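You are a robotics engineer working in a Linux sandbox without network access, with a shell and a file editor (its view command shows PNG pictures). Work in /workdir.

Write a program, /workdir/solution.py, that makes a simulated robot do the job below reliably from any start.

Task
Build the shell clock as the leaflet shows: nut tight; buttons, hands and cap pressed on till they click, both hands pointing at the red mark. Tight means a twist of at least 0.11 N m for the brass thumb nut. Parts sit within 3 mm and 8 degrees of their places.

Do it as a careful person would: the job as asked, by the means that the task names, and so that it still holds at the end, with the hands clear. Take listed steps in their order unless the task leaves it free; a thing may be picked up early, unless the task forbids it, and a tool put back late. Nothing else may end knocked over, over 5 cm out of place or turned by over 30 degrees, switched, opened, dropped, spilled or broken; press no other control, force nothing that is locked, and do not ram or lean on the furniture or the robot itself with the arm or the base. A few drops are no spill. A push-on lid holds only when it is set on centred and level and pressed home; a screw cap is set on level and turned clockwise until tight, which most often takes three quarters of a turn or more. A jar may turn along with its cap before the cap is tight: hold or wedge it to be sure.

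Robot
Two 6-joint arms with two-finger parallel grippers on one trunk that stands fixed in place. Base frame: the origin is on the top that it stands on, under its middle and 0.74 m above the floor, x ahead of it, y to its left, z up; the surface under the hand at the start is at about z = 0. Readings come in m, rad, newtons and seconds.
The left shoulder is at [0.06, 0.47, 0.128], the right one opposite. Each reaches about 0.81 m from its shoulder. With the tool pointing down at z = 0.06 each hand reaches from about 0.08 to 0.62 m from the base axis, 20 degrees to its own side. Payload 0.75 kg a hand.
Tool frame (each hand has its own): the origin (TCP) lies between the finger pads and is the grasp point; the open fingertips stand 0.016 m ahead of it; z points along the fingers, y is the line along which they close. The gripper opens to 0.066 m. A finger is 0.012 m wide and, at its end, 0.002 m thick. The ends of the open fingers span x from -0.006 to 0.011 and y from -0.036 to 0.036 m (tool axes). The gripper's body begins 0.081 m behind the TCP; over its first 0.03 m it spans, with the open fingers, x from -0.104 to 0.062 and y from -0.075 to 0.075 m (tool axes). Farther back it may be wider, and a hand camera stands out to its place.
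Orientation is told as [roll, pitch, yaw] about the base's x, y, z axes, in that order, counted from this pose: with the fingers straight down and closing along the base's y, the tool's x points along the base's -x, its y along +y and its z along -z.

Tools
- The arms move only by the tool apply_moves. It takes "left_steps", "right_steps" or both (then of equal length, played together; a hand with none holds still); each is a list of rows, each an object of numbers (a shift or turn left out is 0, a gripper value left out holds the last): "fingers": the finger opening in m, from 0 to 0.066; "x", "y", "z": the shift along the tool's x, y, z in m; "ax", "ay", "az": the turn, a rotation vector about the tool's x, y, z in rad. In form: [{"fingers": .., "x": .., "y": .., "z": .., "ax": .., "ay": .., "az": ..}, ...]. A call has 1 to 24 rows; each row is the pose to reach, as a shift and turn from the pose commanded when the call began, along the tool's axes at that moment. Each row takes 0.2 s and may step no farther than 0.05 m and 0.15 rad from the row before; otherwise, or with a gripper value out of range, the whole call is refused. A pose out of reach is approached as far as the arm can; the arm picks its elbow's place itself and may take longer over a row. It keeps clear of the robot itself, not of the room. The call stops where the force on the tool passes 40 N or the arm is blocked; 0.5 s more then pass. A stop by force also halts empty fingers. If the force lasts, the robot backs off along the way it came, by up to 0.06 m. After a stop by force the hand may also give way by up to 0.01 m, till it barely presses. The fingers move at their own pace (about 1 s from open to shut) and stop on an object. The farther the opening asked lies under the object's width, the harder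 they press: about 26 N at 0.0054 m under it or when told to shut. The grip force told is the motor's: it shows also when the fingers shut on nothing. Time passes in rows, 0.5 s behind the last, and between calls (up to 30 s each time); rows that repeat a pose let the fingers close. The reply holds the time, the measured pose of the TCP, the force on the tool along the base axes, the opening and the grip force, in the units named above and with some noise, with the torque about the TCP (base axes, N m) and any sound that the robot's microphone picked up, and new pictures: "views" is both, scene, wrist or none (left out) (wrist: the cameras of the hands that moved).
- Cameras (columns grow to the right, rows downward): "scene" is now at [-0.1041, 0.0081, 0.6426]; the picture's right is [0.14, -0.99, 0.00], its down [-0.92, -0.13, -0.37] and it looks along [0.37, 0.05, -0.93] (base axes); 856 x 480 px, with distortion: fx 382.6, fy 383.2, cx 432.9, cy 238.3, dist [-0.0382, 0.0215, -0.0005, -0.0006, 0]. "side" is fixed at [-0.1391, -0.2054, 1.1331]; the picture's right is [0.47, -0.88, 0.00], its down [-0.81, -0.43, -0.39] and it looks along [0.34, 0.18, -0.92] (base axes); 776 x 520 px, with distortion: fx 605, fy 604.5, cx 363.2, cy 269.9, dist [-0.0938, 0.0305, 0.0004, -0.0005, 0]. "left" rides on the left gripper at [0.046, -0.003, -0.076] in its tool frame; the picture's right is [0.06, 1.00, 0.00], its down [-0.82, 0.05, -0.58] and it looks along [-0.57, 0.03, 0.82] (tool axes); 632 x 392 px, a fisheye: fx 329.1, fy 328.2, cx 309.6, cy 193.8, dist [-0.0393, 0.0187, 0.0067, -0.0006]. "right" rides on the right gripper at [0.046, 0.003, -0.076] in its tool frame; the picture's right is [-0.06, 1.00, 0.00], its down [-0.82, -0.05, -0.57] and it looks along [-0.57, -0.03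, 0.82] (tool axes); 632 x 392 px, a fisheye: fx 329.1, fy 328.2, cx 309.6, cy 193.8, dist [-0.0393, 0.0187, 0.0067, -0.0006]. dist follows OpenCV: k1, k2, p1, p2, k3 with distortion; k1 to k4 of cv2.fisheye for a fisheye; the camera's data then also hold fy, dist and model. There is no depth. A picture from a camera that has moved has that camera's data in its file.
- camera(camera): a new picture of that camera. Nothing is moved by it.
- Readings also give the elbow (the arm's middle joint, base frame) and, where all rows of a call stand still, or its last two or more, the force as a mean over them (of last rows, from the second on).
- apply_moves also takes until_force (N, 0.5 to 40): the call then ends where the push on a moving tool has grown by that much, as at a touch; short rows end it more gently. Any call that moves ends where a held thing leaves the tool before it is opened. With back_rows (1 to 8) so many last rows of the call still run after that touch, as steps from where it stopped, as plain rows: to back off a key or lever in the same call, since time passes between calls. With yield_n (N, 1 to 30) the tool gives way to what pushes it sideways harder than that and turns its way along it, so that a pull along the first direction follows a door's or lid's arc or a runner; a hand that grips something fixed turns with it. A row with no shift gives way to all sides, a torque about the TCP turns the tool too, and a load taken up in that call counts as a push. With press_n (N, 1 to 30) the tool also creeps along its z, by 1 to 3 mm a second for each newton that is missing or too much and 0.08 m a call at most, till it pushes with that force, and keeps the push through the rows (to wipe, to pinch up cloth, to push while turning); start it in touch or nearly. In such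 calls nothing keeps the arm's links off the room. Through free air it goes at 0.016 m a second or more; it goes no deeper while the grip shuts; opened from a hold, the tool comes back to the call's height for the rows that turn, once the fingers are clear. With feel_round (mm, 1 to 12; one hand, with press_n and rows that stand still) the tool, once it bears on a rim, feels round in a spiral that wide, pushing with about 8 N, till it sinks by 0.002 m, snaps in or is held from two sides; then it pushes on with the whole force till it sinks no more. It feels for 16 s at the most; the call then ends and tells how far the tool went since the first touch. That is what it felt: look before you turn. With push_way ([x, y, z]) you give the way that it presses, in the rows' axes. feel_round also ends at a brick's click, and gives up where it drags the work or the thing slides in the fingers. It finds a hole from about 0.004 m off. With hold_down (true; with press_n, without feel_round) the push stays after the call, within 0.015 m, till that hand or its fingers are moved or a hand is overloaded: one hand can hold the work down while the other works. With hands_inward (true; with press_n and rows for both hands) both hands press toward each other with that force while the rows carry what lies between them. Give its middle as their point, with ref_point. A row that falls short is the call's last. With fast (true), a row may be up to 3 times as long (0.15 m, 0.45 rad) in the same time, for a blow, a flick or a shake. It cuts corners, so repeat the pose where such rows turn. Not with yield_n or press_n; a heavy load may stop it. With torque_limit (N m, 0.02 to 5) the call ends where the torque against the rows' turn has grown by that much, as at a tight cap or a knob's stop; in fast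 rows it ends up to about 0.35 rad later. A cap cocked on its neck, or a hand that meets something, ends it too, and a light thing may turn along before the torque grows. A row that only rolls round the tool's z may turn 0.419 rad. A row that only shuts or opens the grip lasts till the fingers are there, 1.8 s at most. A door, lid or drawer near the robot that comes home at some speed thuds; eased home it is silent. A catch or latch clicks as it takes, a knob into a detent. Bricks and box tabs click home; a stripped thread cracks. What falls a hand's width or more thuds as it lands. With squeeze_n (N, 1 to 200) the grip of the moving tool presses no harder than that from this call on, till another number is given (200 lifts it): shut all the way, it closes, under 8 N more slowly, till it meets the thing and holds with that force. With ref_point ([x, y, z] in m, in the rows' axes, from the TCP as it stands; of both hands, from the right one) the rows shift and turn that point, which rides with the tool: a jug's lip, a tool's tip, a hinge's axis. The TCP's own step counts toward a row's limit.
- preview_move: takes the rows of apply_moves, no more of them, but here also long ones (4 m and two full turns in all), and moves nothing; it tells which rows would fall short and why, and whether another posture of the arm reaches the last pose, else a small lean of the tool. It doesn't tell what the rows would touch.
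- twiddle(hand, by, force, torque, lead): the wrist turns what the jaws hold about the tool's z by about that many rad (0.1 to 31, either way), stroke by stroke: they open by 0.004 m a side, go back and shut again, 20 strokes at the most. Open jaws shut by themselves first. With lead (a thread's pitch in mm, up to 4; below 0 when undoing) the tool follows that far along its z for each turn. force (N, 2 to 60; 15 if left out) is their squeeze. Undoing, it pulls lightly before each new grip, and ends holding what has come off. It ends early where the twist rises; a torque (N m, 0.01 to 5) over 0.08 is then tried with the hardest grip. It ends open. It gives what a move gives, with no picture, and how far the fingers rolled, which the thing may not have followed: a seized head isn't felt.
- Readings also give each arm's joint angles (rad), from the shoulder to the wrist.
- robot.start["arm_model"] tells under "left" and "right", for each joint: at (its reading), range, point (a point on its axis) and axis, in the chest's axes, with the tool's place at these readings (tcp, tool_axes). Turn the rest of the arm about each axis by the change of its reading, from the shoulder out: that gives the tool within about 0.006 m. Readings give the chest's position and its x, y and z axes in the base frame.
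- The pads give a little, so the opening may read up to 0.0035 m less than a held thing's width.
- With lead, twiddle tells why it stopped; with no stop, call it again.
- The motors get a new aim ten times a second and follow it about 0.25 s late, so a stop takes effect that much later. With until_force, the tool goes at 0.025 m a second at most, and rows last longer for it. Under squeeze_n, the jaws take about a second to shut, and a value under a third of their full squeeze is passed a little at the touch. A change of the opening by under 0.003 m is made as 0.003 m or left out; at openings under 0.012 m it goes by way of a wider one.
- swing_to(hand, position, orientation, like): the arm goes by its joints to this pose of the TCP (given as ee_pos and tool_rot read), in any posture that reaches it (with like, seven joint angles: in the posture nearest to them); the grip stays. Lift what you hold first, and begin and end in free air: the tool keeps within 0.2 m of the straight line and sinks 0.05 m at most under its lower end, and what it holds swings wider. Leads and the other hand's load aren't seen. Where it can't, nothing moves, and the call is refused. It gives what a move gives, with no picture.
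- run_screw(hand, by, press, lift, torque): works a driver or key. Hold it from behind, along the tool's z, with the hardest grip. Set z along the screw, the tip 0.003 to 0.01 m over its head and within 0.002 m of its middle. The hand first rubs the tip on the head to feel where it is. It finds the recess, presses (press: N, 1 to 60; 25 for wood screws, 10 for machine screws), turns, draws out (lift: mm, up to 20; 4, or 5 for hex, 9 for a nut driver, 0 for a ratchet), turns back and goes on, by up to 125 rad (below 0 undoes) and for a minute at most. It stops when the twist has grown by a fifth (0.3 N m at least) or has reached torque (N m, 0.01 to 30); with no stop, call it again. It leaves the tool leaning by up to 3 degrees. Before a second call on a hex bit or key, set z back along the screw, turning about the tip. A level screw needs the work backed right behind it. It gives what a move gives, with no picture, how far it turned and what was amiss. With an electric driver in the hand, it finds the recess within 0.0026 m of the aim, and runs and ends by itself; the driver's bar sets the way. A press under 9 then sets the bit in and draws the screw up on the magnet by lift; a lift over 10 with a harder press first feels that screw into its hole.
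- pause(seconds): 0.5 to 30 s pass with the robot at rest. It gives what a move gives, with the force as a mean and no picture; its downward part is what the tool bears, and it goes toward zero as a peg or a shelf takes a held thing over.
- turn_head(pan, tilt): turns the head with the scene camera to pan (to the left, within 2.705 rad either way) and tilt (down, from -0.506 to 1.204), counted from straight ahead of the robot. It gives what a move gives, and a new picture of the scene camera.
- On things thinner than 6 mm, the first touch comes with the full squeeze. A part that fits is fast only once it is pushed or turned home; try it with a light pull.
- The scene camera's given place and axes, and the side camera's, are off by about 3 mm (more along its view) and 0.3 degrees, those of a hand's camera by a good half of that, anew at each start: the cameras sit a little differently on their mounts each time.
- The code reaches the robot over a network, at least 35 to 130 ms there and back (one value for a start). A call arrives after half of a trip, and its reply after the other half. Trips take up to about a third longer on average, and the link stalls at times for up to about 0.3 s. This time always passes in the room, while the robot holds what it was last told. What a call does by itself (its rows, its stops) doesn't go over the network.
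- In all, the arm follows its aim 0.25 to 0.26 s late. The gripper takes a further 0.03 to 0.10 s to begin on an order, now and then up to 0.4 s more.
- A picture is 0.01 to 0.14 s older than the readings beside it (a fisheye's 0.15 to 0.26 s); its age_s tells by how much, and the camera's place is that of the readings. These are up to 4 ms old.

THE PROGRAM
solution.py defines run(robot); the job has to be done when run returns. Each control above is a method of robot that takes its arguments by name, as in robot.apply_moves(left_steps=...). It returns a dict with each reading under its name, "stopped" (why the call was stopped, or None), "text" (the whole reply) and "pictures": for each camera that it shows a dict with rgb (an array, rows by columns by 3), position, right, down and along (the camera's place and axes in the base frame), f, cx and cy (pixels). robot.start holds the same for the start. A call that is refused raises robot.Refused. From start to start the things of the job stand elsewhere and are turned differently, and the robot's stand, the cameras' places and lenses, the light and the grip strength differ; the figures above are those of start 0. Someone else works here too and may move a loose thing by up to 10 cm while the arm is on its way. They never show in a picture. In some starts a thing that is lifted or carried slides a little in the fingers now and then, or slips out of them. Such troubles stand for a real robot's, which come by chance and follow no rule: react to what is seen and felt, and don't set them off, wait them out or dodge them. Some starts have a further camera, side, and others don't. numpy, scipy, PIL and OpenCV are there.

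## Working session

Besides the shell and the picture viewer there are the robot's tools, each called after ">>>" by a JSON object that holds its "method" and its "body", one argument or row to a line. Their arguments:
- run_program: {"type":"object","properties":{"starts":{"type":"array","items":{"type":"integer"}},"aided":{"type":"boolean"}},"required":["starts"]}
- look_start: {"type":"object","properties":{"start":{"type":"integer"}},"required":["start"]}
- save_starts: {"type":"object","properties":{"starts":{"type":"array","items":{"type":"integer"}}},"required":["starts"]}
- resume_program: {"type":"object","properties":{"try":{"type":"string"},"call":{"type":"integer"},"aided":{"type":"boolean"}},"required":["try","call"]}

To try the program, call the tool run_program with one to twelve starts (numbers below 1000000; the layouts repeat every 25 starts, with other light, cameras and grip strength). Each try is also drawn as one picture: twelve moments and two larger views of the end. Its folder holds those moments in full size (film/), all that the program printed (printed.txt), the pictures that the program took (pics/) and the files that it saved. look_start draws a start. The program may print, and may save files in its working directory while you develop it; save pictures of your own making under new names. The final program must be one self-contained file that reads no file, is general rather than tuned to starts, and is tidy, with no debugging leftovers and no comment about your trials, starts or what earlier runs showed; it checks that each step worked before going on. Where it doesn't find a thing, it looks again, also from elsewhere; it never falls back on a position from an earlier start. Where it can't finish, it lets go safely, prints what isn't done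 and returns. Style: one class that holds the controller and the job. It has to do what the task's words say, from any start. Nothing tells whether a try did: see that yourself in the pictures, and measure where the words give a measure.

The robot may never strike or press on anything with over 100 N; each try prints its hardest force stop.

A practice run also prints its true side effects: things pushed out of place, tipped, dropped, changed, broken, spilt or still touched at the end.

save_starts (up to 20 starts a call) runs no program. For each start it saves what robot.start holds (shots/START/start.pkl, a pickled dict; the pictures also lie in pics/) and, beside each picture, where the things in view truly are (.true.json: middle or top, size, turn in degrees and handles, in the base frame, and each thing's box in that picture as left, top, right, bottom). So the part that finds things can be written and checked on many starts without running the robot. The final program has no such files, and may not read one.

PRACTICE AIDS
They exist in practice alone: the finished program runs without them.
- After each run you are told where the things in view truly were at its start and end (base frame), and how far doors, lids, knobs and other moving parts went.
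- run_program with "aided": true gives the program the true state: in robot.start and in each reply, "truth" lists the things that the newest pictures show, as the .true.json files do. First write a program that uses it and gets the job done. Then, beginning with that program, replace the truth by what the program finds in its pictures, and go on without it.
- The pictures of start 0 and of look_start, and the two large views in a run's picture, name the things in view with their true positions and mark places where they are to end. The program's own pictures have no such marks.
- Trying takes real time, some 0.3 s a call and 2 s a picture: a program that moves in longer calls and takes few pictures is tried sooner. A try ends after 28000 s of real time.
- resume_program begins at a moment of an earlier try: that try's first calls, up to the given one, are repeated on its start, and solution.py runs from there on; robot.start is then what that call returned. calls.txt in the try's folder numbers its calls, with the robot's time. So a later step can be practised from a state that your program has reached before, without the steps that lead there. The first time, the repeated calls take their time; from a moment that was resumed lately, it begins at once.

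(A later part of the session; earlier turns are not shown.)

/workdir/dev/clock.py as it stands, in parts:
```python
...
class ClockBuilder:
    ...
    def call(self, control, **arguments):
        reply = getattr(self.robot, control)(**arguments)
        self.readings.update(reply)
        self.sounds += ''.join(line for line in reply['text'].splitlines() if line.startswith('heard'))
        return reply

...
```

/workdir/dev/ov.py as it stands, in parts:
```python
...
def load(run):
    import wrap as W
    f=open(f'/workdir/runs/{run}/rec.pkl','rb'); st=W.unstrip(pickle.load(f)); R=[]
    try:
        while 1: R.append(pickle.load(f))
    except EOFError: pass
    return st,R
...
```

```bash
cd /workdir; cat dev/wrap.py dev/sm.py dev/pic.py dev/ov.py; ls runs | tail -8; ls runs/013_start2
```

```text
"""Development wrapper: logs, overlays, state snapshots, replay."""
import sys,os,time,pickle,json,copy,traceback,functools
sys.path.insert(0,'/workdir/dev')
import clock
from clock import *
import ov
np.set_printoptions(precision=1,suppress=True,linewidth=220,floatmode='fixed')
KEYS={'time','chest position','chest axes','head pan, tilt'}|{h+k for h in ('left_','right_') for k in ('ee_pos','tool_rot','contact_force','wrist_torque','opening','finger_force','joint angles','elbow','mean force')}
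def extra(o): return [l for l in o['text'].split('\n') if l.split(':')[0] not in KEYS and 'joints allow' not in l and l!='taken' and 'stops so far' not in l]
def strip(o):
    o=dict(o)
    if o.get('pictures'): o['pictures']={k:{**p,'rgb':cv2.imencode('.png',p['rgb'])[1]} for k,p in o['pictures'].items()}
    return o
def unstrip(o):
    o=dict(o)
    if o.get('pictures'): o['pictures']={k:{**p,'rgb':cv2.imdecode(p['rgb'],1)} for k,p in o['pictures'].items()}
    return o
real_fit=clock.fit; real_loose=clock.fit_loose
class Dev(ClockBuilder):
    out='.'; quiet=False
    def __init__(s,robot,snap=None):
        s.f=open(s.out+'/log.txt','w'); s.n=0; s.nf=0; s.depth=0; s.stack=[]; s.rec=open(s.out+'/rec.pkl','wb'); os.makedirs(s.out+'/ov',exist_ok=True); os.makedirs(s.out+'/snap',exist_ok=True)
        pickle.dump(strip(robot.start),s.rec)
        clock.fit=s.fit; clock.fit_loose=s.fit_loose
        if snap is None: super().__init__(robot)
        else:
            s.__dict__.update(pickle.load(open(snap,'rb'))); s.robot=robot; s.readings.update(robot.start)
    def snap(s,tag):
        d={k:v for k,v in s.__dict__.items() if k not in('f','rec','robot','depth','stack')}
        d['readings']={k:v for k,v in d['readings'].items() if k!='pictures'}
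        pickle.dump(d,open('%s/snap/%04d_%s.pkl'%(s.out,s.n,tag.replace(' ','_')),'wb'))
    def pr(s,*a): print('%4d'%s.n+' '*s.depth,*a,file=s.f,flush=True)
    def call(s,control,**k):
        o=super().call(control,**k); s.n+=1
        pickle.dump((control,k,strip(o)),s.rec); s.rec.flush()
        ex=extra(o) if control not in('camera','turn_head') else []
        if ex: s.pr('TEXT',str(ex)[:400])
        return o
    def fit_loose(s,view,kind,place,floors,leaning,shift):
        s.quiet=True; s.seen=[]; pose=real_loose(view,kind,place,floors,leaning,shift); s.quiet=False
        f=max(s.seen,key=lambda f:f.merit)
        if f.score: f.step=twist(inv(place)@(view.pose@f.pose if pose is None else pose))
        s.fit(view,partial(part_outline,kind),inv(view.pose)@place,None,f); return pose
    def fit(s,view,outline,expected,spread,f=None):
        f=f or real_fit(view,outline,expected,spread); s.nf+=not s.quiet
        tag=s.stack[-1] if s.stack else ''
        if s.quiet: s.seen.append(f); return f
        if f.score: s.pr('fit',s.nf,tag,'%.2f n%d'%(f.score,f.count),f.step*1000)
        else: s.pr('fit',s.nf,tag,'nothing')
        try:
            im,px=ov.draw(view,outline,expected,(0,0,255),S=2)
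            if f.score: im,px=ov.draw(view,outline,f.pose,(0,255,0),im,S=2)
            if tag not in('sight_face',) and len(px): im=ov.crop(im,px,S=2,m=20,size=320)
            cv2.putText(im,'%d %.2f'%(s.nf,f.score),(3,im.shape[0]-6),0,.6,(255,255,0),2)
            cv2.imwrite('%s/ov/%04d_%s.jpg'%(s.out,s.nf,tag),im)
        except Exception as e: s.pr('overlay',e)
        return f
    def truth(s,name): return [t for t in s.readings.get('truth') or [] if name in t['name']]
    def st(s,arm):
        r=s.readings; return 'tip %s F %s T %.2f op %.1f/%.0f'%(apply(s.tool(arm),PAD)*1000,np.array(r[arm.name+'_contact_force']),r[arm.name+'_wrist_torque'][2],s.opening(arm)*1000,r[arm.name+'_finger_force'])
    def move(s,arm,aims,fingers=None,**k):
        r=super().move(arm,aims,fingers,**k)
        if s.stack and s.stack[-1] not in('align','travel','rise') and 'align' not in s.stack:
            s.pr(s.stack[-1],s.st(arm) if not arm.held else 'held-seat %s F %s op %.1f'%(s._miss(arm)[:3],np.array(s.readings[arm.name+'_contact_force']),s.opening(arm)*1000),k or '')
        return r
    def align(s,arm,pose,*a,**k):
        n=s.n; s.stack.append('align'); m=super().align(arm,pose,*a,**k); s.stack.pop()
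        s.pr('align x%d'%(s.n-n),m*1000,'lag',arm.lag*1000); return m
    def plan(s,step,*a):
        t=time.process_time(); r=super().plan(step,*a)
        s.pr('PLAN' if len(a[1])>1 else 'replan',step,'t=%.0f'%s.readings['time'],r and '%s cost %.1f at %s turn %d tilt %.0f spot %s'%(r.arm.name,r.cost,r.thing.pose[:3,3]*1000,np.degrees(heading_of(-r.tool[:3,0])),np.degrees(slant_of(r.hold@DOWN)),None if r.spot is None else r.spot[:3,3]*1000),'cpu %.1f'%(time.process_time()-t))
        return r
    def survey(s):
        r=super().survey(); s.pr('survey',r,'face',s.state[12:]*1000,' '.join('%s:%.1f'%((t.kind or '?')[:3],t.doubt) for t in s.things)); return r
    def try_step(s,step):
        s.snap(step[0]+str(step[1] or '')); r=super().try_step(step); s.pr('STEP',step,r); return r
def traced(name):
    def m(s,*a,**k):
        s.stack.append(name)
        if name in('mount','finish'): s.snap(name)
        try: r=getattr(ClockBuilder,name)(s,*a,**k)
        finally: s.stack.pop()
        if name in SAY: s.pr(name,'->',r if not isinstance(r,np.ndarray) else 'pose')
        if name=='sight_face' and r:
            arm=a[0]; s.pr('  off',s.state[arm.offsets]*1000,'face',s.state[12:]*1000,*(['held-seat',getattr(s,'_miss')(arm)] if arm.held and hasattr(s,'_step') else []))
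        return r
    setattr(Dev,name,m)
SAY=('pick','mount','set_down','tighten','press_top','sits','insert','sink','inspect','shift_face')
for n in SAY+('push_home','descend','sight_face','sight_thing','sight_held','calibrate_mount','travel','rise','finish'):
    if hasattr(ClockBuilder,n): traced(n)
def _miss(s,arm):
    h=inv(s.seat(s._step))@s.tool(arm)@arm.held.pose; return np.r_[h[:3,3],h[:2,2],heading_of(h[:3,0])]*1000
Dev._miss=_miss
_ts=Dev.try_step
def _try(s,step): s._step=step; return _ts(s,step)
Dev.try_step=_try
def guarded(d,f):
    try: f()
    except Exception: traceback.print_exc(); d.pr(traceback.format_exc())
    print('done',len(d.done),'calls',d.n,'t',d.readings['time'],'cpu',round(time.process_time()))
"""python sm.py run [from to]: compact story of a run"""
import sys,re
lo,hi=(int(sys.argv[2]),int(sys.argv[3])) if len(sys.argv)>3 else (0,1e9)
out=''
for l in open(f'/workdir/runs/{sys.argv[1]}/log.txt'):
    w=l.split()
    if not w or not w[0].isdigit(): out+=l; continue
    if not lo<=int(w[0])<=hi: continue
    t=re.sub(r'\s+',' ',l[5:]).strip().replace('[ ','[')
    if w[1]=='PLAN': out+='\n%s %s'%(w[0],re.sub(r' cpu.*| spot None| turn \d+','',t[5:]))
    elif w[1]=='descend' and 'held-seat' in t: out+=' '+re.search(r'\[.*?\]',t).group()+'F'+re.search(r'F \[.* (\S+)\]',t).group(1)
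    elif w[1]=='TEXT': out+=' <'+('snap' if 'snap' in t else 'pop' if 'pop' in t else t[7:60])+'>'
    elif '->' in w and w[1] not in('sink',) and (w[3]!='True' or w[1] not in('pick','mount','inspect','sits')): out+=' %s@%s=%s'%(w[1],w[0],w[3][0])
    elif w[1]=='replan' and 'spot None' not in t: out+=' replan'+t.split('tilt')[-1].split('cpu')[0]
    elif w[1]=='STEP': out+=' => '+w[-1]
    elif w[1] in('tw','NOTE'): out+='\n  '+t
print(out)
"""python pic.py run out cols scale call... : the pictures of these calls (log numbering)"""
import sys; from ov import *; import wrap as W
run,out,cols,scale=sys.argv[1],sys.argv[2],int(sys.argv[3]),float(sys.argv[4])
box=None; a=sys.argv[5:]
if ',' in a[0]: box=list(map(int,a[0].split(','))); a=a[1:]
st,R=load(run); ims=[]
for c in map(int,a):
    while not R[c-1][2].get('pictures'): c+=1
    for k,p in W.unstrip(R[c-1][2])['pictures'].items():
        im=p['rgb'][...,::-1]
        if box: im=im[box[1]:box[3],box[0]:box[2]]
        im=cv2.resize(np.ascontiguousarray(im),None,fx=scale,fy=scale,interpolation=cv2.INTER_CUBIC if scale>1 else cv2.INTER_AREA)
        cv2.putText(im,str(c),(4,18),0,.6,(0,255,255),2); ims.append(im)
h=max(i.shape[0] for i in ims); w=max(i.shape[1] for i in ims); rows=-(-len(ims)//cols)
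M=np.zeros((h*rows,w*cols,3),np.uint8)
for i,im in enumerate(ims): M[i//cols*h:i//cols*h+im.shape[0],i%cols*w:i%cols*w+im.shape[1]]=im
cv2.imwrite('/workdir/view/'+out,M)
"""overlay helpers for development"""
from clock import *
import pickle,sys,json
sys.path.insert(0,'/workdir'); from montage import montage
np.set_printoptions(precision=4,suppress=True,linewidth=200)
def draw(view,outline,pose,col=(0,255,0),im=None,S=3):
    if im is None:
        im=cv2.resize(np.ascontiguousarray(view.rgb[...,::-1]),None,fx=S,fy=S,interpolation=cv2.INTER_CUBIC)
    px,n,_=sight_lines(view,outline,pose)
    for p in px: cv2.circle(im,(int((p[0]+.5)*S),int((p[1]+.5)*S)),1,col,-1)
    return im,px
def crop(im,px,S=3,m=25,size=400):
    c=(px.min(0)+px.max(0))/2; r=np.ptp(px,axis=0).max()/2+m
    M=np.array([[size/(2*r*S),0,-(c[0]-r)*size/(2*r)],[0,size/(2*r*S),-(c[1]-r)*size/(2*r)]])
    return cv2.warpAffine(im,M,(size,size),flags=cv2.INTER_AREA)
def rect(view,pose,z,half,step=0.0001,centre=(0,0)):
    x,y=np.meshgrid(np.arange(-half[0],half[0],step)+centre[0],np.arange(half[1],-half[1],-step)+centre[1])
    px=project(view.lens,apply(pose,np.dstack([x,y,0*x+z])))
    return cv2.remap(np.ascontiguousarray(view.rgb[...,::-1]),np.float32(px),None,cv2.INTER_CUBIC)
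def load(run):
    import wrap as W
    f=open(f'/workdir/runs/{run}/rec.pkl','rb'); st=W.unstrip(pickle.load(f)); R=[]
    try:
        while 1: R.append(pickle.load(f))
    except EOFError: pass
    return st,R
def views(run,calls):
    """views at these call numbers (1-based), with the filter state that the log shows last before them"""
    import wrap as W,re
    st,R=load(run); c=ClockBuilder(SimpleNamespace(start=st)); out={}
    offs=[(int(l.split()[0]),np.array(re.findall(r'-?\d+\.\d',l)[:9],float)/1000) for l in open(f'/workdir/runs/{run}/log.txt') if '  off ' in l]
    for i,(ct,k,o) in enumerate(R,1):
        c.readings.update(o)
        if ct=='camera' and k['camera']!='scene':
            arm=c.arms[k['camera']=='right']
            for n,v in offs:
                if n==i: c.state[arm.offsets]=v[:6]; c.state[12:]=v[6:]
            if not arm.calibrated or i in calls:
                p=W.unstrip(o)['pictures'][arm.name]
                if not arm.calibrated: c.calibrate_mount(arm,p)
                if i in calls:
                    out[i]=make_view(p,c.tool(arm)@arm.mount,finger_mask(p,arm.mount,c.opening(arm))); out[i].mount=arm.mount; out[i].face=c.face()
    return out
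012_start5
012_start6
013_start0
013_start11
013_start2
013_start3
013_start6
013_start7
calls.txt
film
film.png
log.txt
ov
pics
printed.txt
rec.pkl
snap
solution.py
```

```bash
cd /workdir; for s in 2 3 6; do echo "== $s"; python dev/sm.py 013_start$s; done
```

```text
== 2

18 ('washer', None) t=32 right cost 0.3 at [195.3 -159.6 20.0] tilt 5 [-3.3 -2.0 64.7]F2.1 [-3.5 -6.7 77.2]F-2.8 [-3.2 -11.1 101.4]F-4.2 [-1.1 -12.7 102.4]F0.4 [0.3 -13.0 72.0]F1.3 [1.7 -17.0 51.6]F-2.5 [1.4 -20.7 36.1]F-0.5 [-0.5 -28.7 17.0]F-1.5 insert@74=p sits@83=F => True
85 ('sand dollar', None) t=139 right cost 0.4 at [295.9 -161.2 20.0] tilt 5 [1.3 0.5 20.8]F2.1 insert@110=p => True
121 ('nut', None) t=205 right cost 0.5 at [369.2 -116.8 12.0] tilt 0 [-0.4 -0.1 17.5]F-0.2 insert@144=p <fingers rolled: 6.301', 'strokes: 6']>
  tw tip [291.8 40.7 44.7] F [-2.5 -5.6 0.1] T 0.05 op 66.1/0 None <fingers rolled: 2.932', 'strokes: 5']>
  tw tip [295.2 45.7 43.6] F [0.4 0.8 3.1] T 0.01 op 65.7/0 None <fingers rolled: 0.052', 'strokes: 3', 'stopped: the a>
  tw tip [298.3 49.2 46.0] F [2.9 5.4 5.1] T 0.00 op 50.5/15 the arm has no room for the strokes <stopped in row 5 (right hand): the held thing left th> sits@163=F => True
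166 ('hour hand', None) t=474 right cost 0.6 at [76.8 -143.8 0.0] tilt 0 [0.3 0.7 10.5]F3.6 [-0.0 -0.0 10.0]F2.8 insert@197=p press_top@220=N mount@220=F => False
222 ('hour hand', None) t=570 right cost 0.5 at [200.3 -163.2 12.0] turn -5 tilt 0 inspect@225=F => False
227 ('hour hand', None) t=581 None shift_face@254=F => False
256 ('hour hand', None) t=621 None shift_face@279=T => False
281 ('hour hand', None) t=662 None shift_face@281=F => False
== 3

18 ('washer', None) t=33 right cost 0.0 at [249.2 -255.4 20.0] tilt 0 [1.1 1.1 22.2]F2.2 insert@42=p => True
54 ('sand dollar', None) t=92 right cost 0.0 at [349.7 -256.7 20.0] tilt 0 [0.3 1.5 17.4]F1.2 insert@77=p => True
86 ('nut', None) t=149 right cost 0.1 at [443.6 -203.3 12.0] tilt 0 [-1.1 -1.1 16.5]F0.8 insert@112=p <fingers rolled: 2.461', 'strokes: 4']>
  tw tip [348.0 -53.1 49.7] F [1.7 1.0 1.5] T 0.24 op 65.9/0 None <fingers rolled: 0.052', 'strokes: 3', 'stopped: the a>
  tw tip [348.7 -52.6 45.0] F [-0.8 -2.4 2.0] T 0.18 op 51.7/14 the arm has no room for the strokes sits@124=F => True => False => False => False => False => False
== 6

18 ('washer', None) t=33 right cost 0.0 at [241.2 -203.5 20.0] tilt 0 [1.2 -0.1 24.1]F1.5 insert@46=p => True
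57 ('sand dollar', None) t=106 right cost 0.0 at [339.7 -202.9 20.0] tilt 0 [0.4 -0.9 15.7]F3.2 insert@81=p => True
91 ('nut', None) t=170 right cost 0.0 at [415.5 -145.0 12.0] tilt 0 [1.1 0.2 20.8]F1.0 insert@114=p <fingers rolled: 4.049', 'strokes: 4']>
  tw tip [342.3 1.8 48.4] F [-1.1 -2.2 0.0] T 0.06 op 65.5/0 None <fingers rolled: 0.977', 'strokes: 4', 'stopped: the a>
  tw tip [338.5 1.1 43.9] F [1.1 1.3 0.6] T 0.03 op 52.5/16 the arm has no room for the strokes sits@127=F => True => False => False => False => False => False
```

```bash
cd /workdir; cat > dev/raw.py <<'E'
"""python raw.py run call... : arguments and text of calls"""
import sys; from ov import *; import wrap as W
st,R=load(sys.argv[1])
for c in map(int,sys.argv[2:]):
    ct,k,o=R[c-1]; print('---',c,ct,{a:(b if not a.endswith('steps') else '%d rows'%len(b)) for a,b in k.items()})
    h=k.get('hand') or ('left' if 'left_steps' in k else 'right')
    print('; '.join(l for l in o['text'].split('\n') if not l.startswith(('left_' if h=='right' else 'right_','chest','head')) and 'elbow' not in l))
E
awk '$1>=105 && $1<=126' runs/013_start3/log.txt | cut -c1-220; cd dev; python raw.py 013_start3 116 117 118 119 120 | cut -c1-900
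```

```text
 106 align x5 [ 0.0 -1.5 -1.0] lag [ 0.5  2.9  8.6  1.5 -2.6  0.6]
 107 fit 27 sight_held 0.82 n65 [-0.5 -0.5  0.2 -1.7 -1.7  0.0]
 107 fit 28 sight_face 0.90 n161 [ 0.1  0.2  0.1  0.8 -0.3  0.7]
 107   off [ 35.3  12.8 -14.4 -87.5  -1.9  21.6] face [347.7 -57.3  36.8] held-seat [ -0.1  -1.6  37.9   2.1   3.9 521.8]
 108 descend held-seat [-1.1 -1.1 16.5] F [ 0.3 -0.3  0.8] op 23.9 
 109 sink held-seat [-1.2 -1.1 16.4] F [0.6 0.4 0.1] op 23.9 
 110 sink held-seat [-1.1 -0.5 15.6] F [-1.3 -1.5 -0.1] op 23.9 
 111 sink held-seat [-0.9 -0.2 14.9] F [-1.9 -1.4  0.6] op 23.9 
 112 sink held-seat [-0.3  0.5 13.8] F [ 0.2 -0.1  2.5] op 23.9 
 112 sink -> True
 112 insert -> pose
 113 sink held-seat [-0.4  0.8 12.0] F [0.4 0.7 1.2] op 23.9 
 114 sink held-seat [-0.0  0.9  9.8] F [ 1.2 -0.5  1.2] op 23.9 
 115 sink held-seat [-0.4  0.3  5.6] F [-0.8 -2.2  2.4] op 23.9 
 116 sink held-seat [-0.5  0.3  5.5] F [1.6 0.1 6.5] op 23.9 
 117 sink held-seat [-0.5  0.3  5.5] F [ 0.7  0.0 12.2] op 23.9 
 117 sink -> False
 118 TEXT ['fingers rolled: 2.461', 'strokes: 4']
 118 tw tip [348.0 -53.1  49.7] F [1.7 1.0 1.5] T 0.24 op 65.9/0 None
 119 fit 29 sight_face 0.87 n188 [-1.1  0.7 -0.3 -4.0 -4.1  2.5]
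 119   off [ 33.7  12.4 -14.8 -82.1  -1.9  20.1] face [346.3 -56.3  37.9] held-seat [    1.4     3.7    -3.9    30.6    19.0 -2408.7]
 119 fit 30 tighten 0.82 n95 [ 0.1  0.1  2.0 -2.1  7.2 -0.0]
 120 TEXT ['fingers rolled: 0.052', 'strokes: 3', 'stopped: the arm has no room for the strokes']
 120 tw tip [348.7 -52.6  45.0] F [-0.8 -2.4  2.0] T 0.18 op 51.7/14 the arm has no room for the strokes
 121 fit 31 sight_face 0.88 n174 [ 0.2 -0.1  0.3 -1.2  0.2  1.1]
 121   off [ 33.4  13.5 -16.2 -81.7  -2.3  18.4] face [346.8 -56.1  40.2] held-seat [    2.1     4.0    -9.1    39.9    19.3 -2414.6]
 121 fit 32 tighten 0.85 n95 [ 0.1  0.2  2.2 -0.1  7.8  0.0]
 124 fit 33 sight_face 0.09 n170 [ 0.4 -0.2 -0.2 -0.5 -0.0 -5.2]
 124 fit 34 sight_face 0.12 n174 [-11.2  10.6   0.4   0.7  -0.8 136.5]
 124 fit 35 sits 0.26 n94 [ 3.8 -2.6 -6.0  4.7 13.5 -0.0]
 124 sits -> False
 124 mount -> True
 124 STEP ('nut', None) True
--- 116 apply_moves {'right_steps': '2 rows'}
time: 211.2; right_ee_pos: [0.3481, -0.0573, 0.0784]; right_tool_rot: [0.087, 0.014, 0.794]; right_contact_force: [1.6, 0.1, 6.5]; right_wrist_torque: [-0.12, 0.07, 0.02]; right_opening: 0.0239; right_finger_force: 23.5; right_joint angles: [0.927, 0.571, 0.0, 1.239, 0.091, 1.337, 0.112]; right joints allow a turn about the tool's z of: [2.793, -3.142]
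--- 117 apply_moves {'right_steps': '2 rows'}
time: 212.2; right_ee_pos: [0.3481, -0.0573, 0.0784]; right_tool_rot: [0.087, 0.014, 0.794]; right_contact_force: [0.7, 0.0, 12.2]; right_wrist_torque: [-0.17, 0.11, -0.03]; right_opening: 0.0239; right_finger_force: 23.9; right_joint angles: [0.927, 0.571, 0.0, 1.239, 0.091, 1.335, 0.112]; right joints allow a turn about the tool's z of: [2.793, -3.142]
--- 118 twiddle {'hand': 'right', 'by': 6.3, 'force': 15, 'torque': 0.15, 'lead': 1.0}
time: 274.9; right_ee_pos: [0.3455, -0.0585, 0.0689]; right_tool_rot: [-0.094, -0.024, -2.138]; right_contact_force: [1.7, 1.0, 1.5]; right_mean force: [1.28, 0.66, 1.81]; right_wrist_torque: [-0.04, 0.04, 0.24]; right_opening: 0.0659; right_finger_force: 0.1; right_joint angles: [0.927, 0.592, 0.0, 1.236, 0.094, 1.347, 3.042]; fingers rolled: 2.461; strokes: 4
--- 119 camera {'camera': 'right'}
taken
--- 120 twiddle {'hand': 'right', 'by': 6.3, 'force': 15, 'torque': 0.15, 'lead': 1.0}
time: 329.9; right_ee_pos: [0.3466, -0.0582, 0.0641]; right_tool_rot: [-0.101, -0.03, -2.143]; right_contact_force: [-0.8, -2.4, 2.0]; right_wrist_torque: [0.05, -0.14, 0.18]; right_opening: 0.0517; right_finger_force: 13.5; right_joint angles: [0.923, 0.602, 0.0, 1.234, 0.101, 1.342, 3.042]; fingers rolled: 0.052; strokes: 3; stopped: the arm has no room for the strokes
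```

```bash
cd /workdir; awk '$1>=140 && $1<=165' runs/013_start2/log.txt | cut -c1-200; awk '$1>=112 && $1<=128' runs/013_start6/log.txt | cut -c1-200; cd dev; python raw.py 013_start2 150 151 152 153 154 155 156 157| cut -c1-700; python pic.py 013_start3 a.png 3 1.3 150,120,470,392 107 119 121
```

```text
 141 align x3 [-0.9 -0.4 -0.1] lag [ -2.0 -15.3   9.2   2.7  -1.1   1.2]
 142 fit 42 sight_held 0.75 n61 [  0.6   0.3   0.3  12.6 -13.5   0.0]
 142 fit 43 sight_face 0.90 n148 [-0.2 -0.1 -0.1 -1.8  0.8 -0.8]
 142   off [ -4.6   3.0  -6.7 -13.5  32.7  10.2] face [295.7  42.2  -5.1] held-seat [  -0.7   -0.3   39.0    1.0   -0.2 2356.8]
 143 descend held-seat [-0.4 -0.1 17.5] F [ 4.6  9.5 -0.2] op 22.4 
 144 sink held-seat [-0.8 -1.0 14.1] F [ 4.7 11.8  0.9] op 22.4 
 144 sink -> True
 144 insert -> pose
 145 sink held-seat [-0.6 -0.8 14.3] F [ 2.4  5.6 -0.8] op 22.4 
 146 sink held-seat [ 0.1  0.2 13.0] F [3.8 9.6 1.2] op 22.4 
 147 sink held-seat [ 0.2  1.0 10.7] F [3.5 9.7 0.6] op 22.4 
 148 sink held-seat [-0.0 -0.3  6.0] F [ 3.8  9.4 -1.0] op 22.4 
 149 sink held-seat [-0.1 -0.2  5.5] F [ 3.9 10.5  3.7] op 22.4 
 150 sink held-seat [-0.1 -0.2  5.5] F [2.9 9.2 4.5] op 22.4 
 151 sink held-seat [-0.1 -0.2  5.5] F [1.2 3.9 3.8] op 22.4 
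 152 sink held-seat [-0.1 -0.2  5.5] F [1.5 5.7 7.9] op 22.4 
 153 sink held-seat [-0.1 -0.1  5.5] F [0.5 4.2 9.3] op 22.4 
 154 sink held-seat [0.0 0.0 5.5] F [ 0.5  4.0 11.1] op 22.4 
 154 sink -> False
 155 TEXT ['fingers rolled: 6.301', 'strokes: 6']
 155 tw tip [291.8  40.7  44.7] F [-2.5 -5.6  0.1] T 0.05 op 66.1/0 None
 156 fit 44 sight_face 0.83 n193 [-1.7 -3.3  0.1  0.8 -0.6  3.5]
 156   off [ -4.8   3.5  -7.4 -13.3  33.7  10.4] face [294.0  38.8  -1.9] held-seat [   -2.1     1.5    -8.6   -11.2     3.5 -1355.0]
 156 fit 45 tighten 0.81 n95 [-0.2  0.1  1.6 -6.3 -1.7 -0.0]
 157 TEXT ['fingers rolled: 2.932', 'strokes: 5']
 157 tw tip [295.2  45.7  43.6] F [0.4 0.8 3.1] T 0.01 op 65.7/0 None
 158 fit 46 sight_face 0.87 n178 [ 0.2  0.8 -0.2  1.5  1.1 -1.2]
 158   off [ -4.7   3.0  -7.1 -14.7  34.6  10.7] face [294.4  39.3  -3.2] held-seat [    0.6     5.9    -9.4    20.9     9.4 -2639.9]
 158 fit 47 tighten 0.79 n95 [-0.0 -0.1  1.2 -7.5  0.3  0.0]
 159 TEXT ['fingers rolled: 0.052', 'strokes: 3', 'stopped: the arm has no room for the strokes']
 159 tw tip [298.3  49.2  46.0] F [2.9 5.4 5.1] T 0.00 op 50.5/15 the arm has no room for the strokes
 160 fit 48 sight_face 0.86 n173 [ 0.1  0.6 -0.2  1.1 -1.1  1.0]
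 160   off [ -4.6   2.4  -6.5 -14.3  35.5  11.4] face [294.2  39.7  -2.8] held-seat [    3.5     9.1    -7.1    48.3    16.0 -2721.3]
 160 fit 49 tighten 0.83 n95 [ 0.1 -0.1  1.1 -4.4 -1.0  0.0]
 162 TEXT ['stopped in row 5 (right hand): the held thing left the tool; the commanded pose is now the measured one']
 163 fit 50 sight_face 0.90 n147 [-6.6 -2.6  0.6 -3.0  3.9 16.9]
 163   off [ -9.3  -4.8   8.9 -16.7  22.6  12.3] face [291.2  36.7   6.9]
 163 fit 51 sits 0.85 n60 [ -0.8  -0.4   3.8 -13.8  12.7   0.0]
 163 sits -> False
 163 mount -> True
 163 STEP ('nut', None) True
 112 sink held-seat [ 0.7 -0.1 15.9] F [-0.1  0.5 -0.6] op 22.4 
 113 sink held-seat [ 1.2  0.6 15.6] F [2.6 3.5 1.0] op 22.4 
 114 sink held-seat [ 1.1  0.6 13.8] F [2.6 3.6 1.2] op 22.4 
 114 sink -> True
 114 insert -> pose
 115 sink held-seat [ 1.0  0.7 11.7] F [2.5 3.5 2.3] op 22.4 
 116 sink held-seat [ 1.1  0.7 10.2] F [2.5 4.0 3.5] op 22.4 
 117 sink held-seat [0.8 0.6 9.7] F [2.8 4.9 8.3] op 22.4 
 118 sink held-seat [0.5 0.5 5.3] F [0.8 0.1 4.5] op 22.4 
 119 sink held-seat [0.5 0.5 5.3] F [1.8 2.0 8.3] op 22.4 
 120 sink held-seat [0.7 0.5 5.3] F [-0.4 -0.5 10.4] op 22.4 
 120 sink -> False
 121 TEXT ['fingers rolled: 4.049', 'strokes: 4']
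 121 tw tip [342.3   1.8  48.4] F [-1.1 -2.2  0.0] T 0.06 op 65.5/0 None
 122 fit 29 sight_face 0.87 n188 [ 0.2  1.6  0.1 -3.5  0.9 -1.1]
 122   off [ 5.1 -3.3  3.9  1.5 18.7 36.3] face [339.7  -2.5   8.6] held-seat [    2.4     4.2    -5.7     5.6   -14.2 -2801.6]
 122 fit 30 tighten 0.82 n94 [0.1 0.0 1.6 0.1 4.7 0.0]
 123 TEXT ['fingers rolled: 0.977', 'strokes: 4', 'stopped: the arm has no room for the strokes']
 123 tw tip [338.5   1.1  43.9] F [1.1 1.3 0.6] T 0.03 op 52.5/16 the arm has no room for the strokes
 124 fit 31 sight_face 0.88 n142 [ 0.2 -0.6 -0.1 -1.3 -0.8 -6.3]
 124   off [ 5.0 -3.4  3.6  2.5 18.5 35.4] face [339.9  -2.9   2.9] held-seat [   -1.5     3.2   -10.0    23.2    -8.7 -2083.2]
 124 fit 32 tighten 0.82 n94 [  0.1   0.2   1.6 -13.0   8.7  -0.0]
 127 fit 33 sight_face 0.05 n148 [ 1.0 -0.9 -0.3 -1.0 -0.1 -0.4]
 127 fit 34 sight_face 0.19 n171 [21.2  1.1  2.2  3.9 -2.9 33.0]
 127 fit 35 sits 0.26 n84 [ 0.6  3.5 -5.5 -3.2  0.9  0.0]
 127 sits -> False
 127 mount -> True
 127 STEP ('nut', None) True
--- 150 apply_moves {'right_steps': '2 rows'}
time: 260.8; right_ee_pos: [0.2897, 0.0485, 0.0745]; right_tool_rot: [-0.044, 0.014, -3.135]; right_contact_force: [2.9, 9.2, 4.5]; right_wrist_torque: [-0.25, -0.07, -0.07]; right_opening: 0.0224; right_finger_force: 32.0; right_joint angles: [1.152, 0.812, 0.0, 0.817, 0.005, 1.468, -1.998]; right joints allow a turn about the tool's z of: [5.061, -1.047]
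--- 151 apply_moves {'right_steps': '2 rows'}
time: 261.9; right_ee_pos: [0.2897, 0.0485, 0.0745]; right_tool_rot: [-0.044, 0.014, -3.135]; right_contact_force: [1.2, 3.9, 3.8]; right_wrist_torque: [-0.19, 0.04, -0.03]; right_opening: 0.0224; right_finger_force: 32.6; right_joint angles: [1.152, 0.812, 0.0, 0.819, 0.005, 1.466, -1.998]; right joints allow a turn about the tool's z of: [5.061, -1.047]
--- 152 apply_moves {'right_steps': '2 rows'}
time: 262.9; right_ee_pos: [0.2897, 0.0485, 0.0745]; right_tool_rot: [-0.045, 0.014, -3.135]; right_contact_force: [1.5, 5.7, 7.9]; right_wrist_torque: [-0.33, 0.04, -0.07]; right_opening: 0.0224; right_finger_force: 32.0; right_joint angles: [1.152, 0.81, 0.0, 0.82, 0.005, 1.464, -1.998]; right joints allow a turn about the tool's z of: [5.061, -1.047]
--- 153 apply_moves {'right_steps': '2 rows'}
time: 264.0; right_ee_pos: [0.2897, 0.0485, 0.0745]; right_tool_rot: [-0.047, 0.016, -3.134]; right_contact_force: [0.5, 4.2, 9.3]; right_wrist_torque: [-0.34, 0.04, -0.05]; right_opening: 0.0224; right_finger_force: 32.0; right_joint angles: [1.152, 0.806, 0.0, 0.827, 0.005, 1.459, -1.998]; right joints allow a turn about the tool's z of: [5.061, -1.047]
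--- 154 apply_moves {'right_steps': '2 rows'}
time: 265.0; right_ee_pos: [0.2898, 0.0486, 0.0745]; right_tool_rot: [-0.051, 0.016, -3.135]; right_contact_force: [0.5, 4.0, 11.1]; right_wrist_torque: [-0.35, 0.07, -0.06]; right_opening: 0.0224; right_finger_force: 32.0; right_joint angles: [1.152, 0.803, 0.0, 0.834, 0.005, 1.452, -1.998]; right joints allow a turn about the tool's z of: [5.061, -1.047]
--- 155 twiddle {'hand': 'right', 'by': 6.3, 'force': 15, 'torque': 0.15, 'lead': 1.0}
time: 340.8; right_ee_pos: [0.292, 0.0458, 0.0605]; right_tool_rot: [0.03, 0.019, -0.56]; right_contact_force: [-2.5, -5.6, 0.1]; right_mean force: [-2.46, -5.86, -0.57]; right_wrist_torque: [0.01, -0.04, 0.05]; right_opening: 0.0661; right_finger_force: 0.2; right_joint angles: [1.141, 0.824, 0.0, 0.841, 0.017, 1.443, 1.7]; fingers rolled: 6.301; strokes: 6
--- 156 camera {'camera': 'right'}
taken
--- 157 twiddle {'hand': 'right', 'by': 6.3, 'force': 15, 'torque': 0.15, 'lead': 1.0}
time: 412.3; right_ee_pos: [0.292, 0.0495, 0.0595]; right_tool_rot: [-0.028, 0.031, -1.847]; right_contact_force: [0.4, 0.8, 3.1]; right_mean force: [0.07, 0.98, 2.39]; right_wrist_torque: [-0.1, -0.1, 0.01]; right_opening: 0.0657; right_finger_force: 0.0; right_joint angles: [1.14, 0.848, 0.0, 0.796, 0.033, 1.47, 2.983]; fingers rolled: 2.932; strokes: 5
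```

View /workdir/view/a.png

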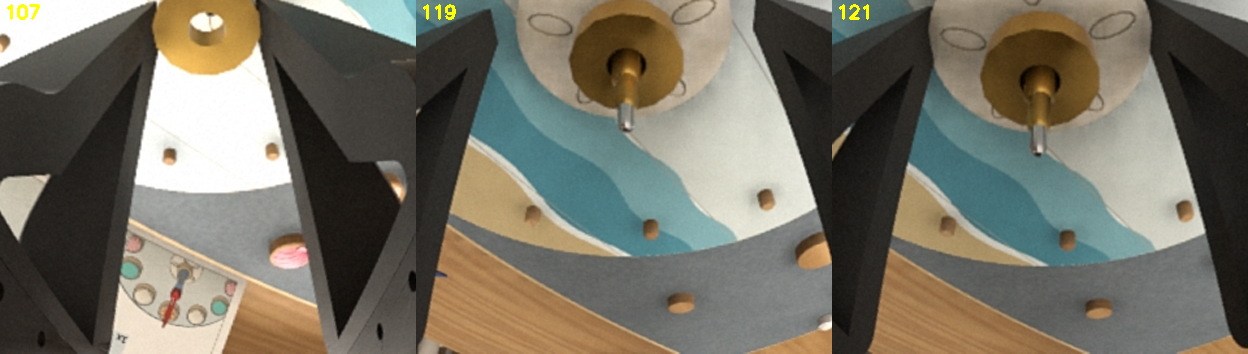

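```bash
cd /workdir; awk '$1>=32 && $1<=50' runs/013_start2/log.txt | cut -c1-190; echo ...; awk '$1>=186 && $1<=226' runs/013_start2/log.txt | cut -c1-170; ls runs/013_start3/snap runs/013_start6/snap
```

```text
  32 fit 9 sight_held 0.55 n66 [ -1.1  -2.2   4.1  41.5 -25.0   0.1]
  32 fit 10 sight_held 0.87 n55 [  -0.4   -1.1    2.2  215.4 -121.1    0.8]
  32 fit 11 sight_face 0.89 n172 [ 1.8 -0.5  0.2 -0.6 -0.4 -0.2]
  32   off [ -3.6  -0.2  -1.1 -12.5  30.5   4.4] face [295.4  41.6   1.4] held-seat [  -4.5   -1.7   74.9 -120.3 -204.1  -21.2]
  32 align x0 [inf inf inf] lag [-0.4  6.3 10.9 -3.3 -5.2  3.9]
  33 fit 12 sight_held 0.85 n55 [-0.0 -0.0 -0.0  4.2  1.2  0.0]
  33 fit 13 sight_face 0.90 n173 [-0.1 -0.2 -0.0 -0.2  0.8  0.4]
  33   off [ -3.5   0.1  -1.7 -13.0  30.4   4.1] face [295.4  41.6   2.1] held-seat [  -4.5   -1.6   74.9 -119.7 -208.3  -21.4]
  34 descend held-seat [-3.3 -2.0 64.7] F [4.4 9.8 2.1] op 26.6 
  35 sink held-seat [-3.6 -2.2 59.0] F [3.0 6.7 0.8] op 26.6 
  36 sink held-seat [-4.0 -2.7 57.5] F [-1.1  0.5 -0.1] op 26.6 
  37 sink held-seat [-3.8 -2.3 57.2] F [1.9 4.5 1.9] op 26.6 
  37 sink -> False
  39 fit 14 sight_held 0.87 n55 [-0.0 -0.0 -0.0  3.4  1.7  0.0]
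  39 fit 15 sight_face 0.90 n174 [ 0.3  0.0  0.1  0.0 -0.4  0.0]
  39   off [ -3.5   0.5  -2.1 -12.7  30.7   3.6] face [295.6  41.6   2.6] held-seat [  -3.7   -4.6   87.0 -117.0 -184.9  -23.6]
  40 descend held-seat [-3.5 -6.7 77.2] F [-1.1 -2.7 -2.8] op 26.6 
  41 sink held-seat [-3.2 -6.9 77.2] F [2.1 2.8 2.2] op 26.6 
  42 sink held-seat [-3.5 -7.4 76.6] F [-3.4 -7.2 -1.9] op 26.6 
  43 sink held-seat [-3.4 -7.2 76.5] F [-0.7  0.1  1.2] op 26.6 
  43 sink -> False
  45 fit 16 sight_held 0.86 n55 [ 0.0 -0.0 -0.1  3.1  2.1  0.0]
  45 fit 17 sight_face 0.90 n173 [-0.1  0.0  0.1 -0.6  0.3 -1.0]
  45   off [ -3.7   1.4  -3.6 -12.7  30.8   3.8] face [295.7  41.8   1.4] held-seat [  -3.6   -9.5  105.8 -112.4 -158.0  -28.0]
  46 descend held-seat [ -3.2 -11.1 101.4] F [-3.6 -8.0 -4.2] op 26.6 
  47 sink held-seat [ -3.7 -12.3 100.6] F [ -5.0 -10.3  -2.0] op 26.6 
  47 sink -> False
  49 fit 18 sight_held 0.86 n55 [ 0.0 -0.0 -0.1  2.4  2.0  0.0]
  49 fit 19 sight_face 0.90 n184 [-0.1  0.7  0.4  0.7  0.0  0.0]
  49   off [ -4.2   3.5  -6.5 -13.0  32.3   3.8] face [295.9  42.3   0.7] held-seat [  -3.5  -13.7  114.6 -110.0 -131.4  -32.2]
  50 descend held-seat [ -1.1 -12.7 102.4] F [4.2 9.5 0.4] op 26.2 
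...
 186 fit 56 sight_held 0.82 n87 [ -0.1  -0.2   1.1   1.4 -10.0  17.8]
 186 fit 57 sight_face 0.88 n140 [-0.3 -0.3  0.1  0.5 -0.4  0.5]
 186   off [ -9.9  -3.1   5.3 -15.7  23.9  11.1] face [291.0  36.1   9.2] held-seat [-0.4  0.9 29.3  6.9 -2.8 -3.1]
 187 descend held-seat [ 0.3  0.7 10.5] F [4.4 8.8 3.6] op 14.8 
 188 sink held-seat [ 0.3  0.7 10.5] F [3.3 8.9 6.2] op 14.8 
 189 sink held-seat [ 0.4  0.7 10.4] F [3.0 6.8 7.7] op 14.8 
 189 sink -> False
 191 fit 58 sight_held 0.82 n87 [ -0.0  -0.2   1.0   1.4 -10.3  18.4]
 191 fit 59 sight_face 0.88 n138 [ 0.2 -0.4 -0.1 -0.1 -1.6  0.7]
 191   off [-10.2  -2.9   4.6 -14.7  24.7  10.5] face [291.1  35.8  10.1] held-seat [ -1.0  -2.1  29.3   1.6   1.2 -10.3]
 192 descend held-seat [-0.0 -0.0 10.0] F [2.6 7.0 2.8] op 14.8 
 193 sink held-seat [0.1 0.2 9.9] F [-1.0 -0.2  1.1] op 14.8 
 194 sink held-seat [-0.5  0.2  7.0] F [1.9 4.7 1.2] op 14.8 
 195 sink held-seat [-0.7  0.3  5.5] F [2.2 4.8 2.1] op 14.8 
 196 sink held-seat [-0.7  0.3  5.3] F [1.1 2.3 2.3] op 14.8 
 197 sink held-seat [-0.6  0.3  3.9] F [2.8 6.5 8.1] op 14.8 
 197 sink -> True
 197 insert -> pose
 198 sink held-seat [-0.6  0.4  3.9] F [1.5 3.9 5.9] op 14.8 
 199 sink held-seat [-0.6  0.4  3.9] F [0.9 4.2 9.3] op 14.8 
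 200 sink held-seat [-0.5  0.4  3.9] F [ 1.8  4.0 10.3] op 14.8 
 200 sink -> False
 201 push_home held-seat [-0.7  0.1  3.9] F [-1.7 -5.1  5.6] op 14.8 
 202 push_home held-seat [-0.7  0.2  3.8] F [ 2.1  3.8 12.7] op 14.8 
 203 push_home held-seat [-0.7  0.1  3.7] F [-1.9 -1.4 13.8] op 14.8 
 204 push_home held-seat [-0.8 -0.4  4.0] F [-1.7 -6.4 -0.6] op 14.8 
 205 finish held-seat [-0.6 -0.1  2.5] F [3.0 5.3 4.1] op 23.6 
 207 fit 60 sight_face 0.87 n163 [-0.1  0.2  0.1  0.7 -0.6  0.1]
 207   off [-10.3  -2.6   4.5 -14.5  25.2  10.2] face [290.9  35.9  10.4]
 207 fit 61 sits 0.85 n118 [  0.2  -0.5   2.2   2.0 -21.7   0.1]
 207 sits -> True
 208 press_top tip [289.1  34.8 112.4] F [ -5.2 -10.3  -2.5] T 0.00 op 7.6/0 
 209 align x1 [-0.4  0.0 -0.9] lag [ 0.2 -3.1  0.3  0.4  7.8  3.6]
 210 sink tip [290.4  36.0  78.0] F [ 4.0 10.2  1.7] T 0.06 op 7.6/0 
 211 sink tip [290.4  36.1  75.5] F [ 4.4 10.3  1.3] T 0.06 op 7.6/0 
 212 sink tip [290.5  36.7  74.2] F [ 4.2 10.1  3.5] T 0.09 op 7.6/0 
 213 sink tip [290.6  36.9  74.1] F [2.8 7.6 4.5] T 0.08 op 7.6/0 
 214 sink tip [290.8  37.0  74.0] F [3.0 7.7 7.5] T 0.04 op 7.6/0 
 214 sink -> False
 215 push_home tip [290.7  37.0  73.9] F [ 1.9  2.5 10.8] T 0.08 op 7.6/0 
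 216 push_home tip [290.6  37.0  73.8] F [ 3.0  6.4 18.0] T -0.02 op 7.6/0 
 217 push_home tip [290.5  36.9  73.7] F [-0.1 -0.8 20.7] T 0.00 op 7.6/0 
 218 push_home tip [290.4  36.9  73.6] F [ 1.0  3.9 28.7] T 0.11 op 7.6/0 
 219 push_home tip [290.6  36.8  74.0] F [-3.1 -3.6  5.2] T 0.01 op 7.6/0 
 220 press_top -> None
 220 mount -> False
 220 STEP ('hour hand', None) False
 222 survey True face [290.9  35.9  10.4] sta:1.3 sca:0.5 sca:0.5 sca:0.8 coc:0.3 coc:0.3 coc:0.4 coc:0.4 sea:0.8 sea:1.2 sea:1.2 sea:1.3 hou:3.6 min:1.5 cap:0.6 ?:inf
 222 PLAN ('hour hand', None) t=570 right cost 0.5 at [ 200.3 -163.2   12.0] turn -5 tilt 0 spot None cpu 0.1
 224 align x1 [1.9 2.4 6.5] lag [ 0.2 -3.1  0.3  0.4  7.8  3.6]
 225 fit 62 sight_thing 0.41 n104 [ 5.5 -3.0  3.1 -0.7 12.8  0.0]
 225 inspect -> False
 225 STEP ('hour hand', None) False
runs/013_start3/snap:
0003_washer.pkl
0031_mount.pkl
0042_finish.pkl
0052_sand_dollar.pkl
0066_mount.pkl
0077_finish.pkl
0084_nut.pkl
0099_mount.pkl
0112_finish.pkl
0117_tighten.pkl
0124_hour_hand.pkl
0127_hour_hand.pkl
0128_hour_hand.pkl
0129_hour_hand.pkl
0130_hour_hand.pkl

runs/013_start6/snap:
0003_washer.pkl
0032_mount.pkl
0046_finish.pkl
0055_sand_dollar.pkl
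0072_mount.pkl
0081_finish.pkl
0089_nut.pkl
0103_mount.pkl
0114_finish.pkl
0120_tighten.pkl
0127_hour_hand.pkl
0129_hour_hand.pkl
0130_hour_hand.pkl
0131_hour_hand.pkl
0132_hour_hand.pkl
```

```bash
cd /workdir; sed -n '110,120p' runs/013_start3/calls.txt | cut -c1-200; cat runs/013_start2/printed.txt | tail -5 | cut -c1-600; cd dev; python pic.py 013_start2 a.png 3 1.3 150,0,470,272 27 29 32
```

```text
110 205.3 s apply_moves
111 206.3 s apply_moves
112 207.3 s apply_moves
113 208.3 s apply_moves
114 209.2 s apply_moves
115 210.3 s apply_moves
116 211.2 s apply_moves
117 212.2 s apply_moves
118 274.9 s twiddle
119 275.0 s camera
120 329.9 s twiddle
done 3 calls 281 t 662.1 cpu 22
```

View /workdir/view/a.png

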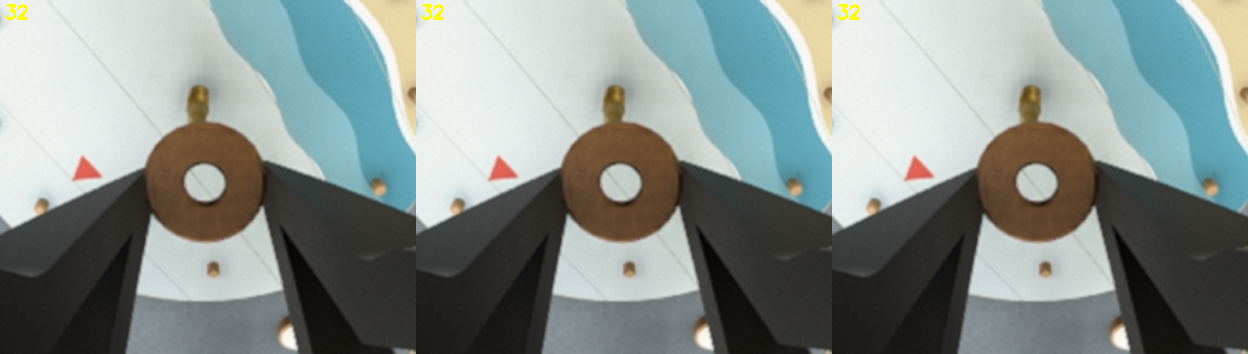

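```bash
cd /workdir; awk '$1>=18 && $1<=31' runs/013_start2/log.txt | cut -c1-170; grep -h "sight_held" runs/013_start3/log.txt runs/013_start6/log.txt | head -12; grep -h "descend held" runs/013_start3/log.txt runs/013_start6/log.txt; python - <<'E'
import cv2,glob,numpy as np
fs=[glob.glob('/workdir/runs/013_start2/ov/%04d*'%i)[0] for i in (8,9,10)]+[sorted(glob.glob('/workdir/runs/013_start3/ov/*held*'))[0]]
cv2.imwrite('/workdir/view/a.png',np.hstack([cv2.resize(cv2.imread(f),(320,320)) for f in fs]))
E
```

```text
  18 survey True face [295.1  41.1   8.3] san:0.5 sta:1.3 sca:0.4 sca:0.5 sca:0.6 coc:0.3 coc:0.3 coc:0.4 coc:0.4 sea:1.0 sea:1.3 sea:1.3 sea:1.5 was:0.4 nut:0.8 hou:2.6 
  18 PLAN ('washer', None) t=32 right cost 0.3 at [ 195.3 -159.6   20.0] turn 59 tilt 5 spot None cpu 0.1
  20 align x1 [1.9 2.4 6.6] lag [0.0 0.0 0.0 0.0 0.0 0.0]
  21 fit 7 sight_thing 0.81 n80 [-1.2  0.4 -0.9 -7.4  4.7 -0.0]
  21 inspect -> True
  21 replan ('washer', None) t=40 right cost 0.3 at [ 194.2 -159.2   19.1] turn 59 tilt 5 spot None cpu 0.1
  24 align x2 [0.7 1.1 0.9] lag [-0.4  6.3 10.9 -3.3 -5.2  3.9]
  25 fit 8 sight_thing 0.75 n84 [ -0.1   0.4   0.3 -24.3  18.5  -0.0]
  26 align x1 [0.6 0.0 2.0] lag [-0.4  6.3 10.9 -3.3 -5.2  3.9]
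  27 sink tip [ 195.0 -158.1   20.7] F [-0.1  1.0  1.5] T 0.01 op 39.1/0 
  28 sink tip [ 194.9 -157.7   19.1] F [0.2 1.6 2.1] T 0.00 op 39.1/0 
  28 sink -> True
  29 pick tip [ 194.3 -158.3   18.2] F [-0.1  0.0  5.1] T -0.03 op 26.2/32 
  30 pick -> True
  33 fit 9 sight_held 0.70 n64 [ 0.7  0.1 -0.2 -9.0 14.8  0.0]
  37 fit 11 sight_held 0.71 n64 [ 0.7  0.1 -0.1 -8.4 15.1  0.0]
  68 fit 17 sight_held 0.92 n60 [-0.5 -0.7  0.2 -0.6 -1.7  0.0]
  72 fit 19 sight_held 0.94 n60 [-0.5 -0.7  0.2 -2.9  0.1 -0.0]
 101 fit 25 sight_held 0.83 n65 [-0.5 -0.5  0.3 -2.2  0.3 -0.0]
 107 fit 27 sight_held 0.82 n65 [-0.5 -0.5  0.2 -1.7 -1.7  0.0]
  34 fit 9 sight_held 0.72 n61 [  1.0   1.1  -0.6 -14.1  10.9   0.0]
  40 fit 11 sight_held 0.72 n61 [  1.0   1.1  -0.5 -15.4  11.5   0.0]
  74 fit 17 sight_held 0.86 n60 [-0.2 -0.6 -0.1  3.0 -2.7 -0.0]
  77 fit 19 sight_held 0.92 n60 [-0.2 -0.6 -0.0  1.6  0.4 -0.0]
 105 fit 25 sight_held 0.83 n64 [ 1.2  0.8  1.0  6.8 -8.3  0.0]
 108 fit 27 sight_held 0.80 n60 [ 1.1  0.7  1.1  3.0 -3.6  0.0]
  38 descend held-seat [ 1.1  1.1 22.2] F [-0.1  0.5  2.2] op 26.9 
  73 descend held-seat [ 0.3  1.5 17.4] F [-0.3  0.5  1.2] op 52.9 
 108 descend held-seat [-1.1 -1.1 16.5] F [ 0.3 -0.3  0.8] op 23.9 
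  41 descend held-seat [ 1.2 -0.1 24.1] F [2.1 2.8 1.5] op 25.0 
  78 descend held-seat [ 0.4 -0.9 15.7] F [2.3 5.2 3.2] op 51.2 
 109 descend held-seat [ 1.1  0.2 20.8] F [3.8 6.4 1.0] op 22.4 
```

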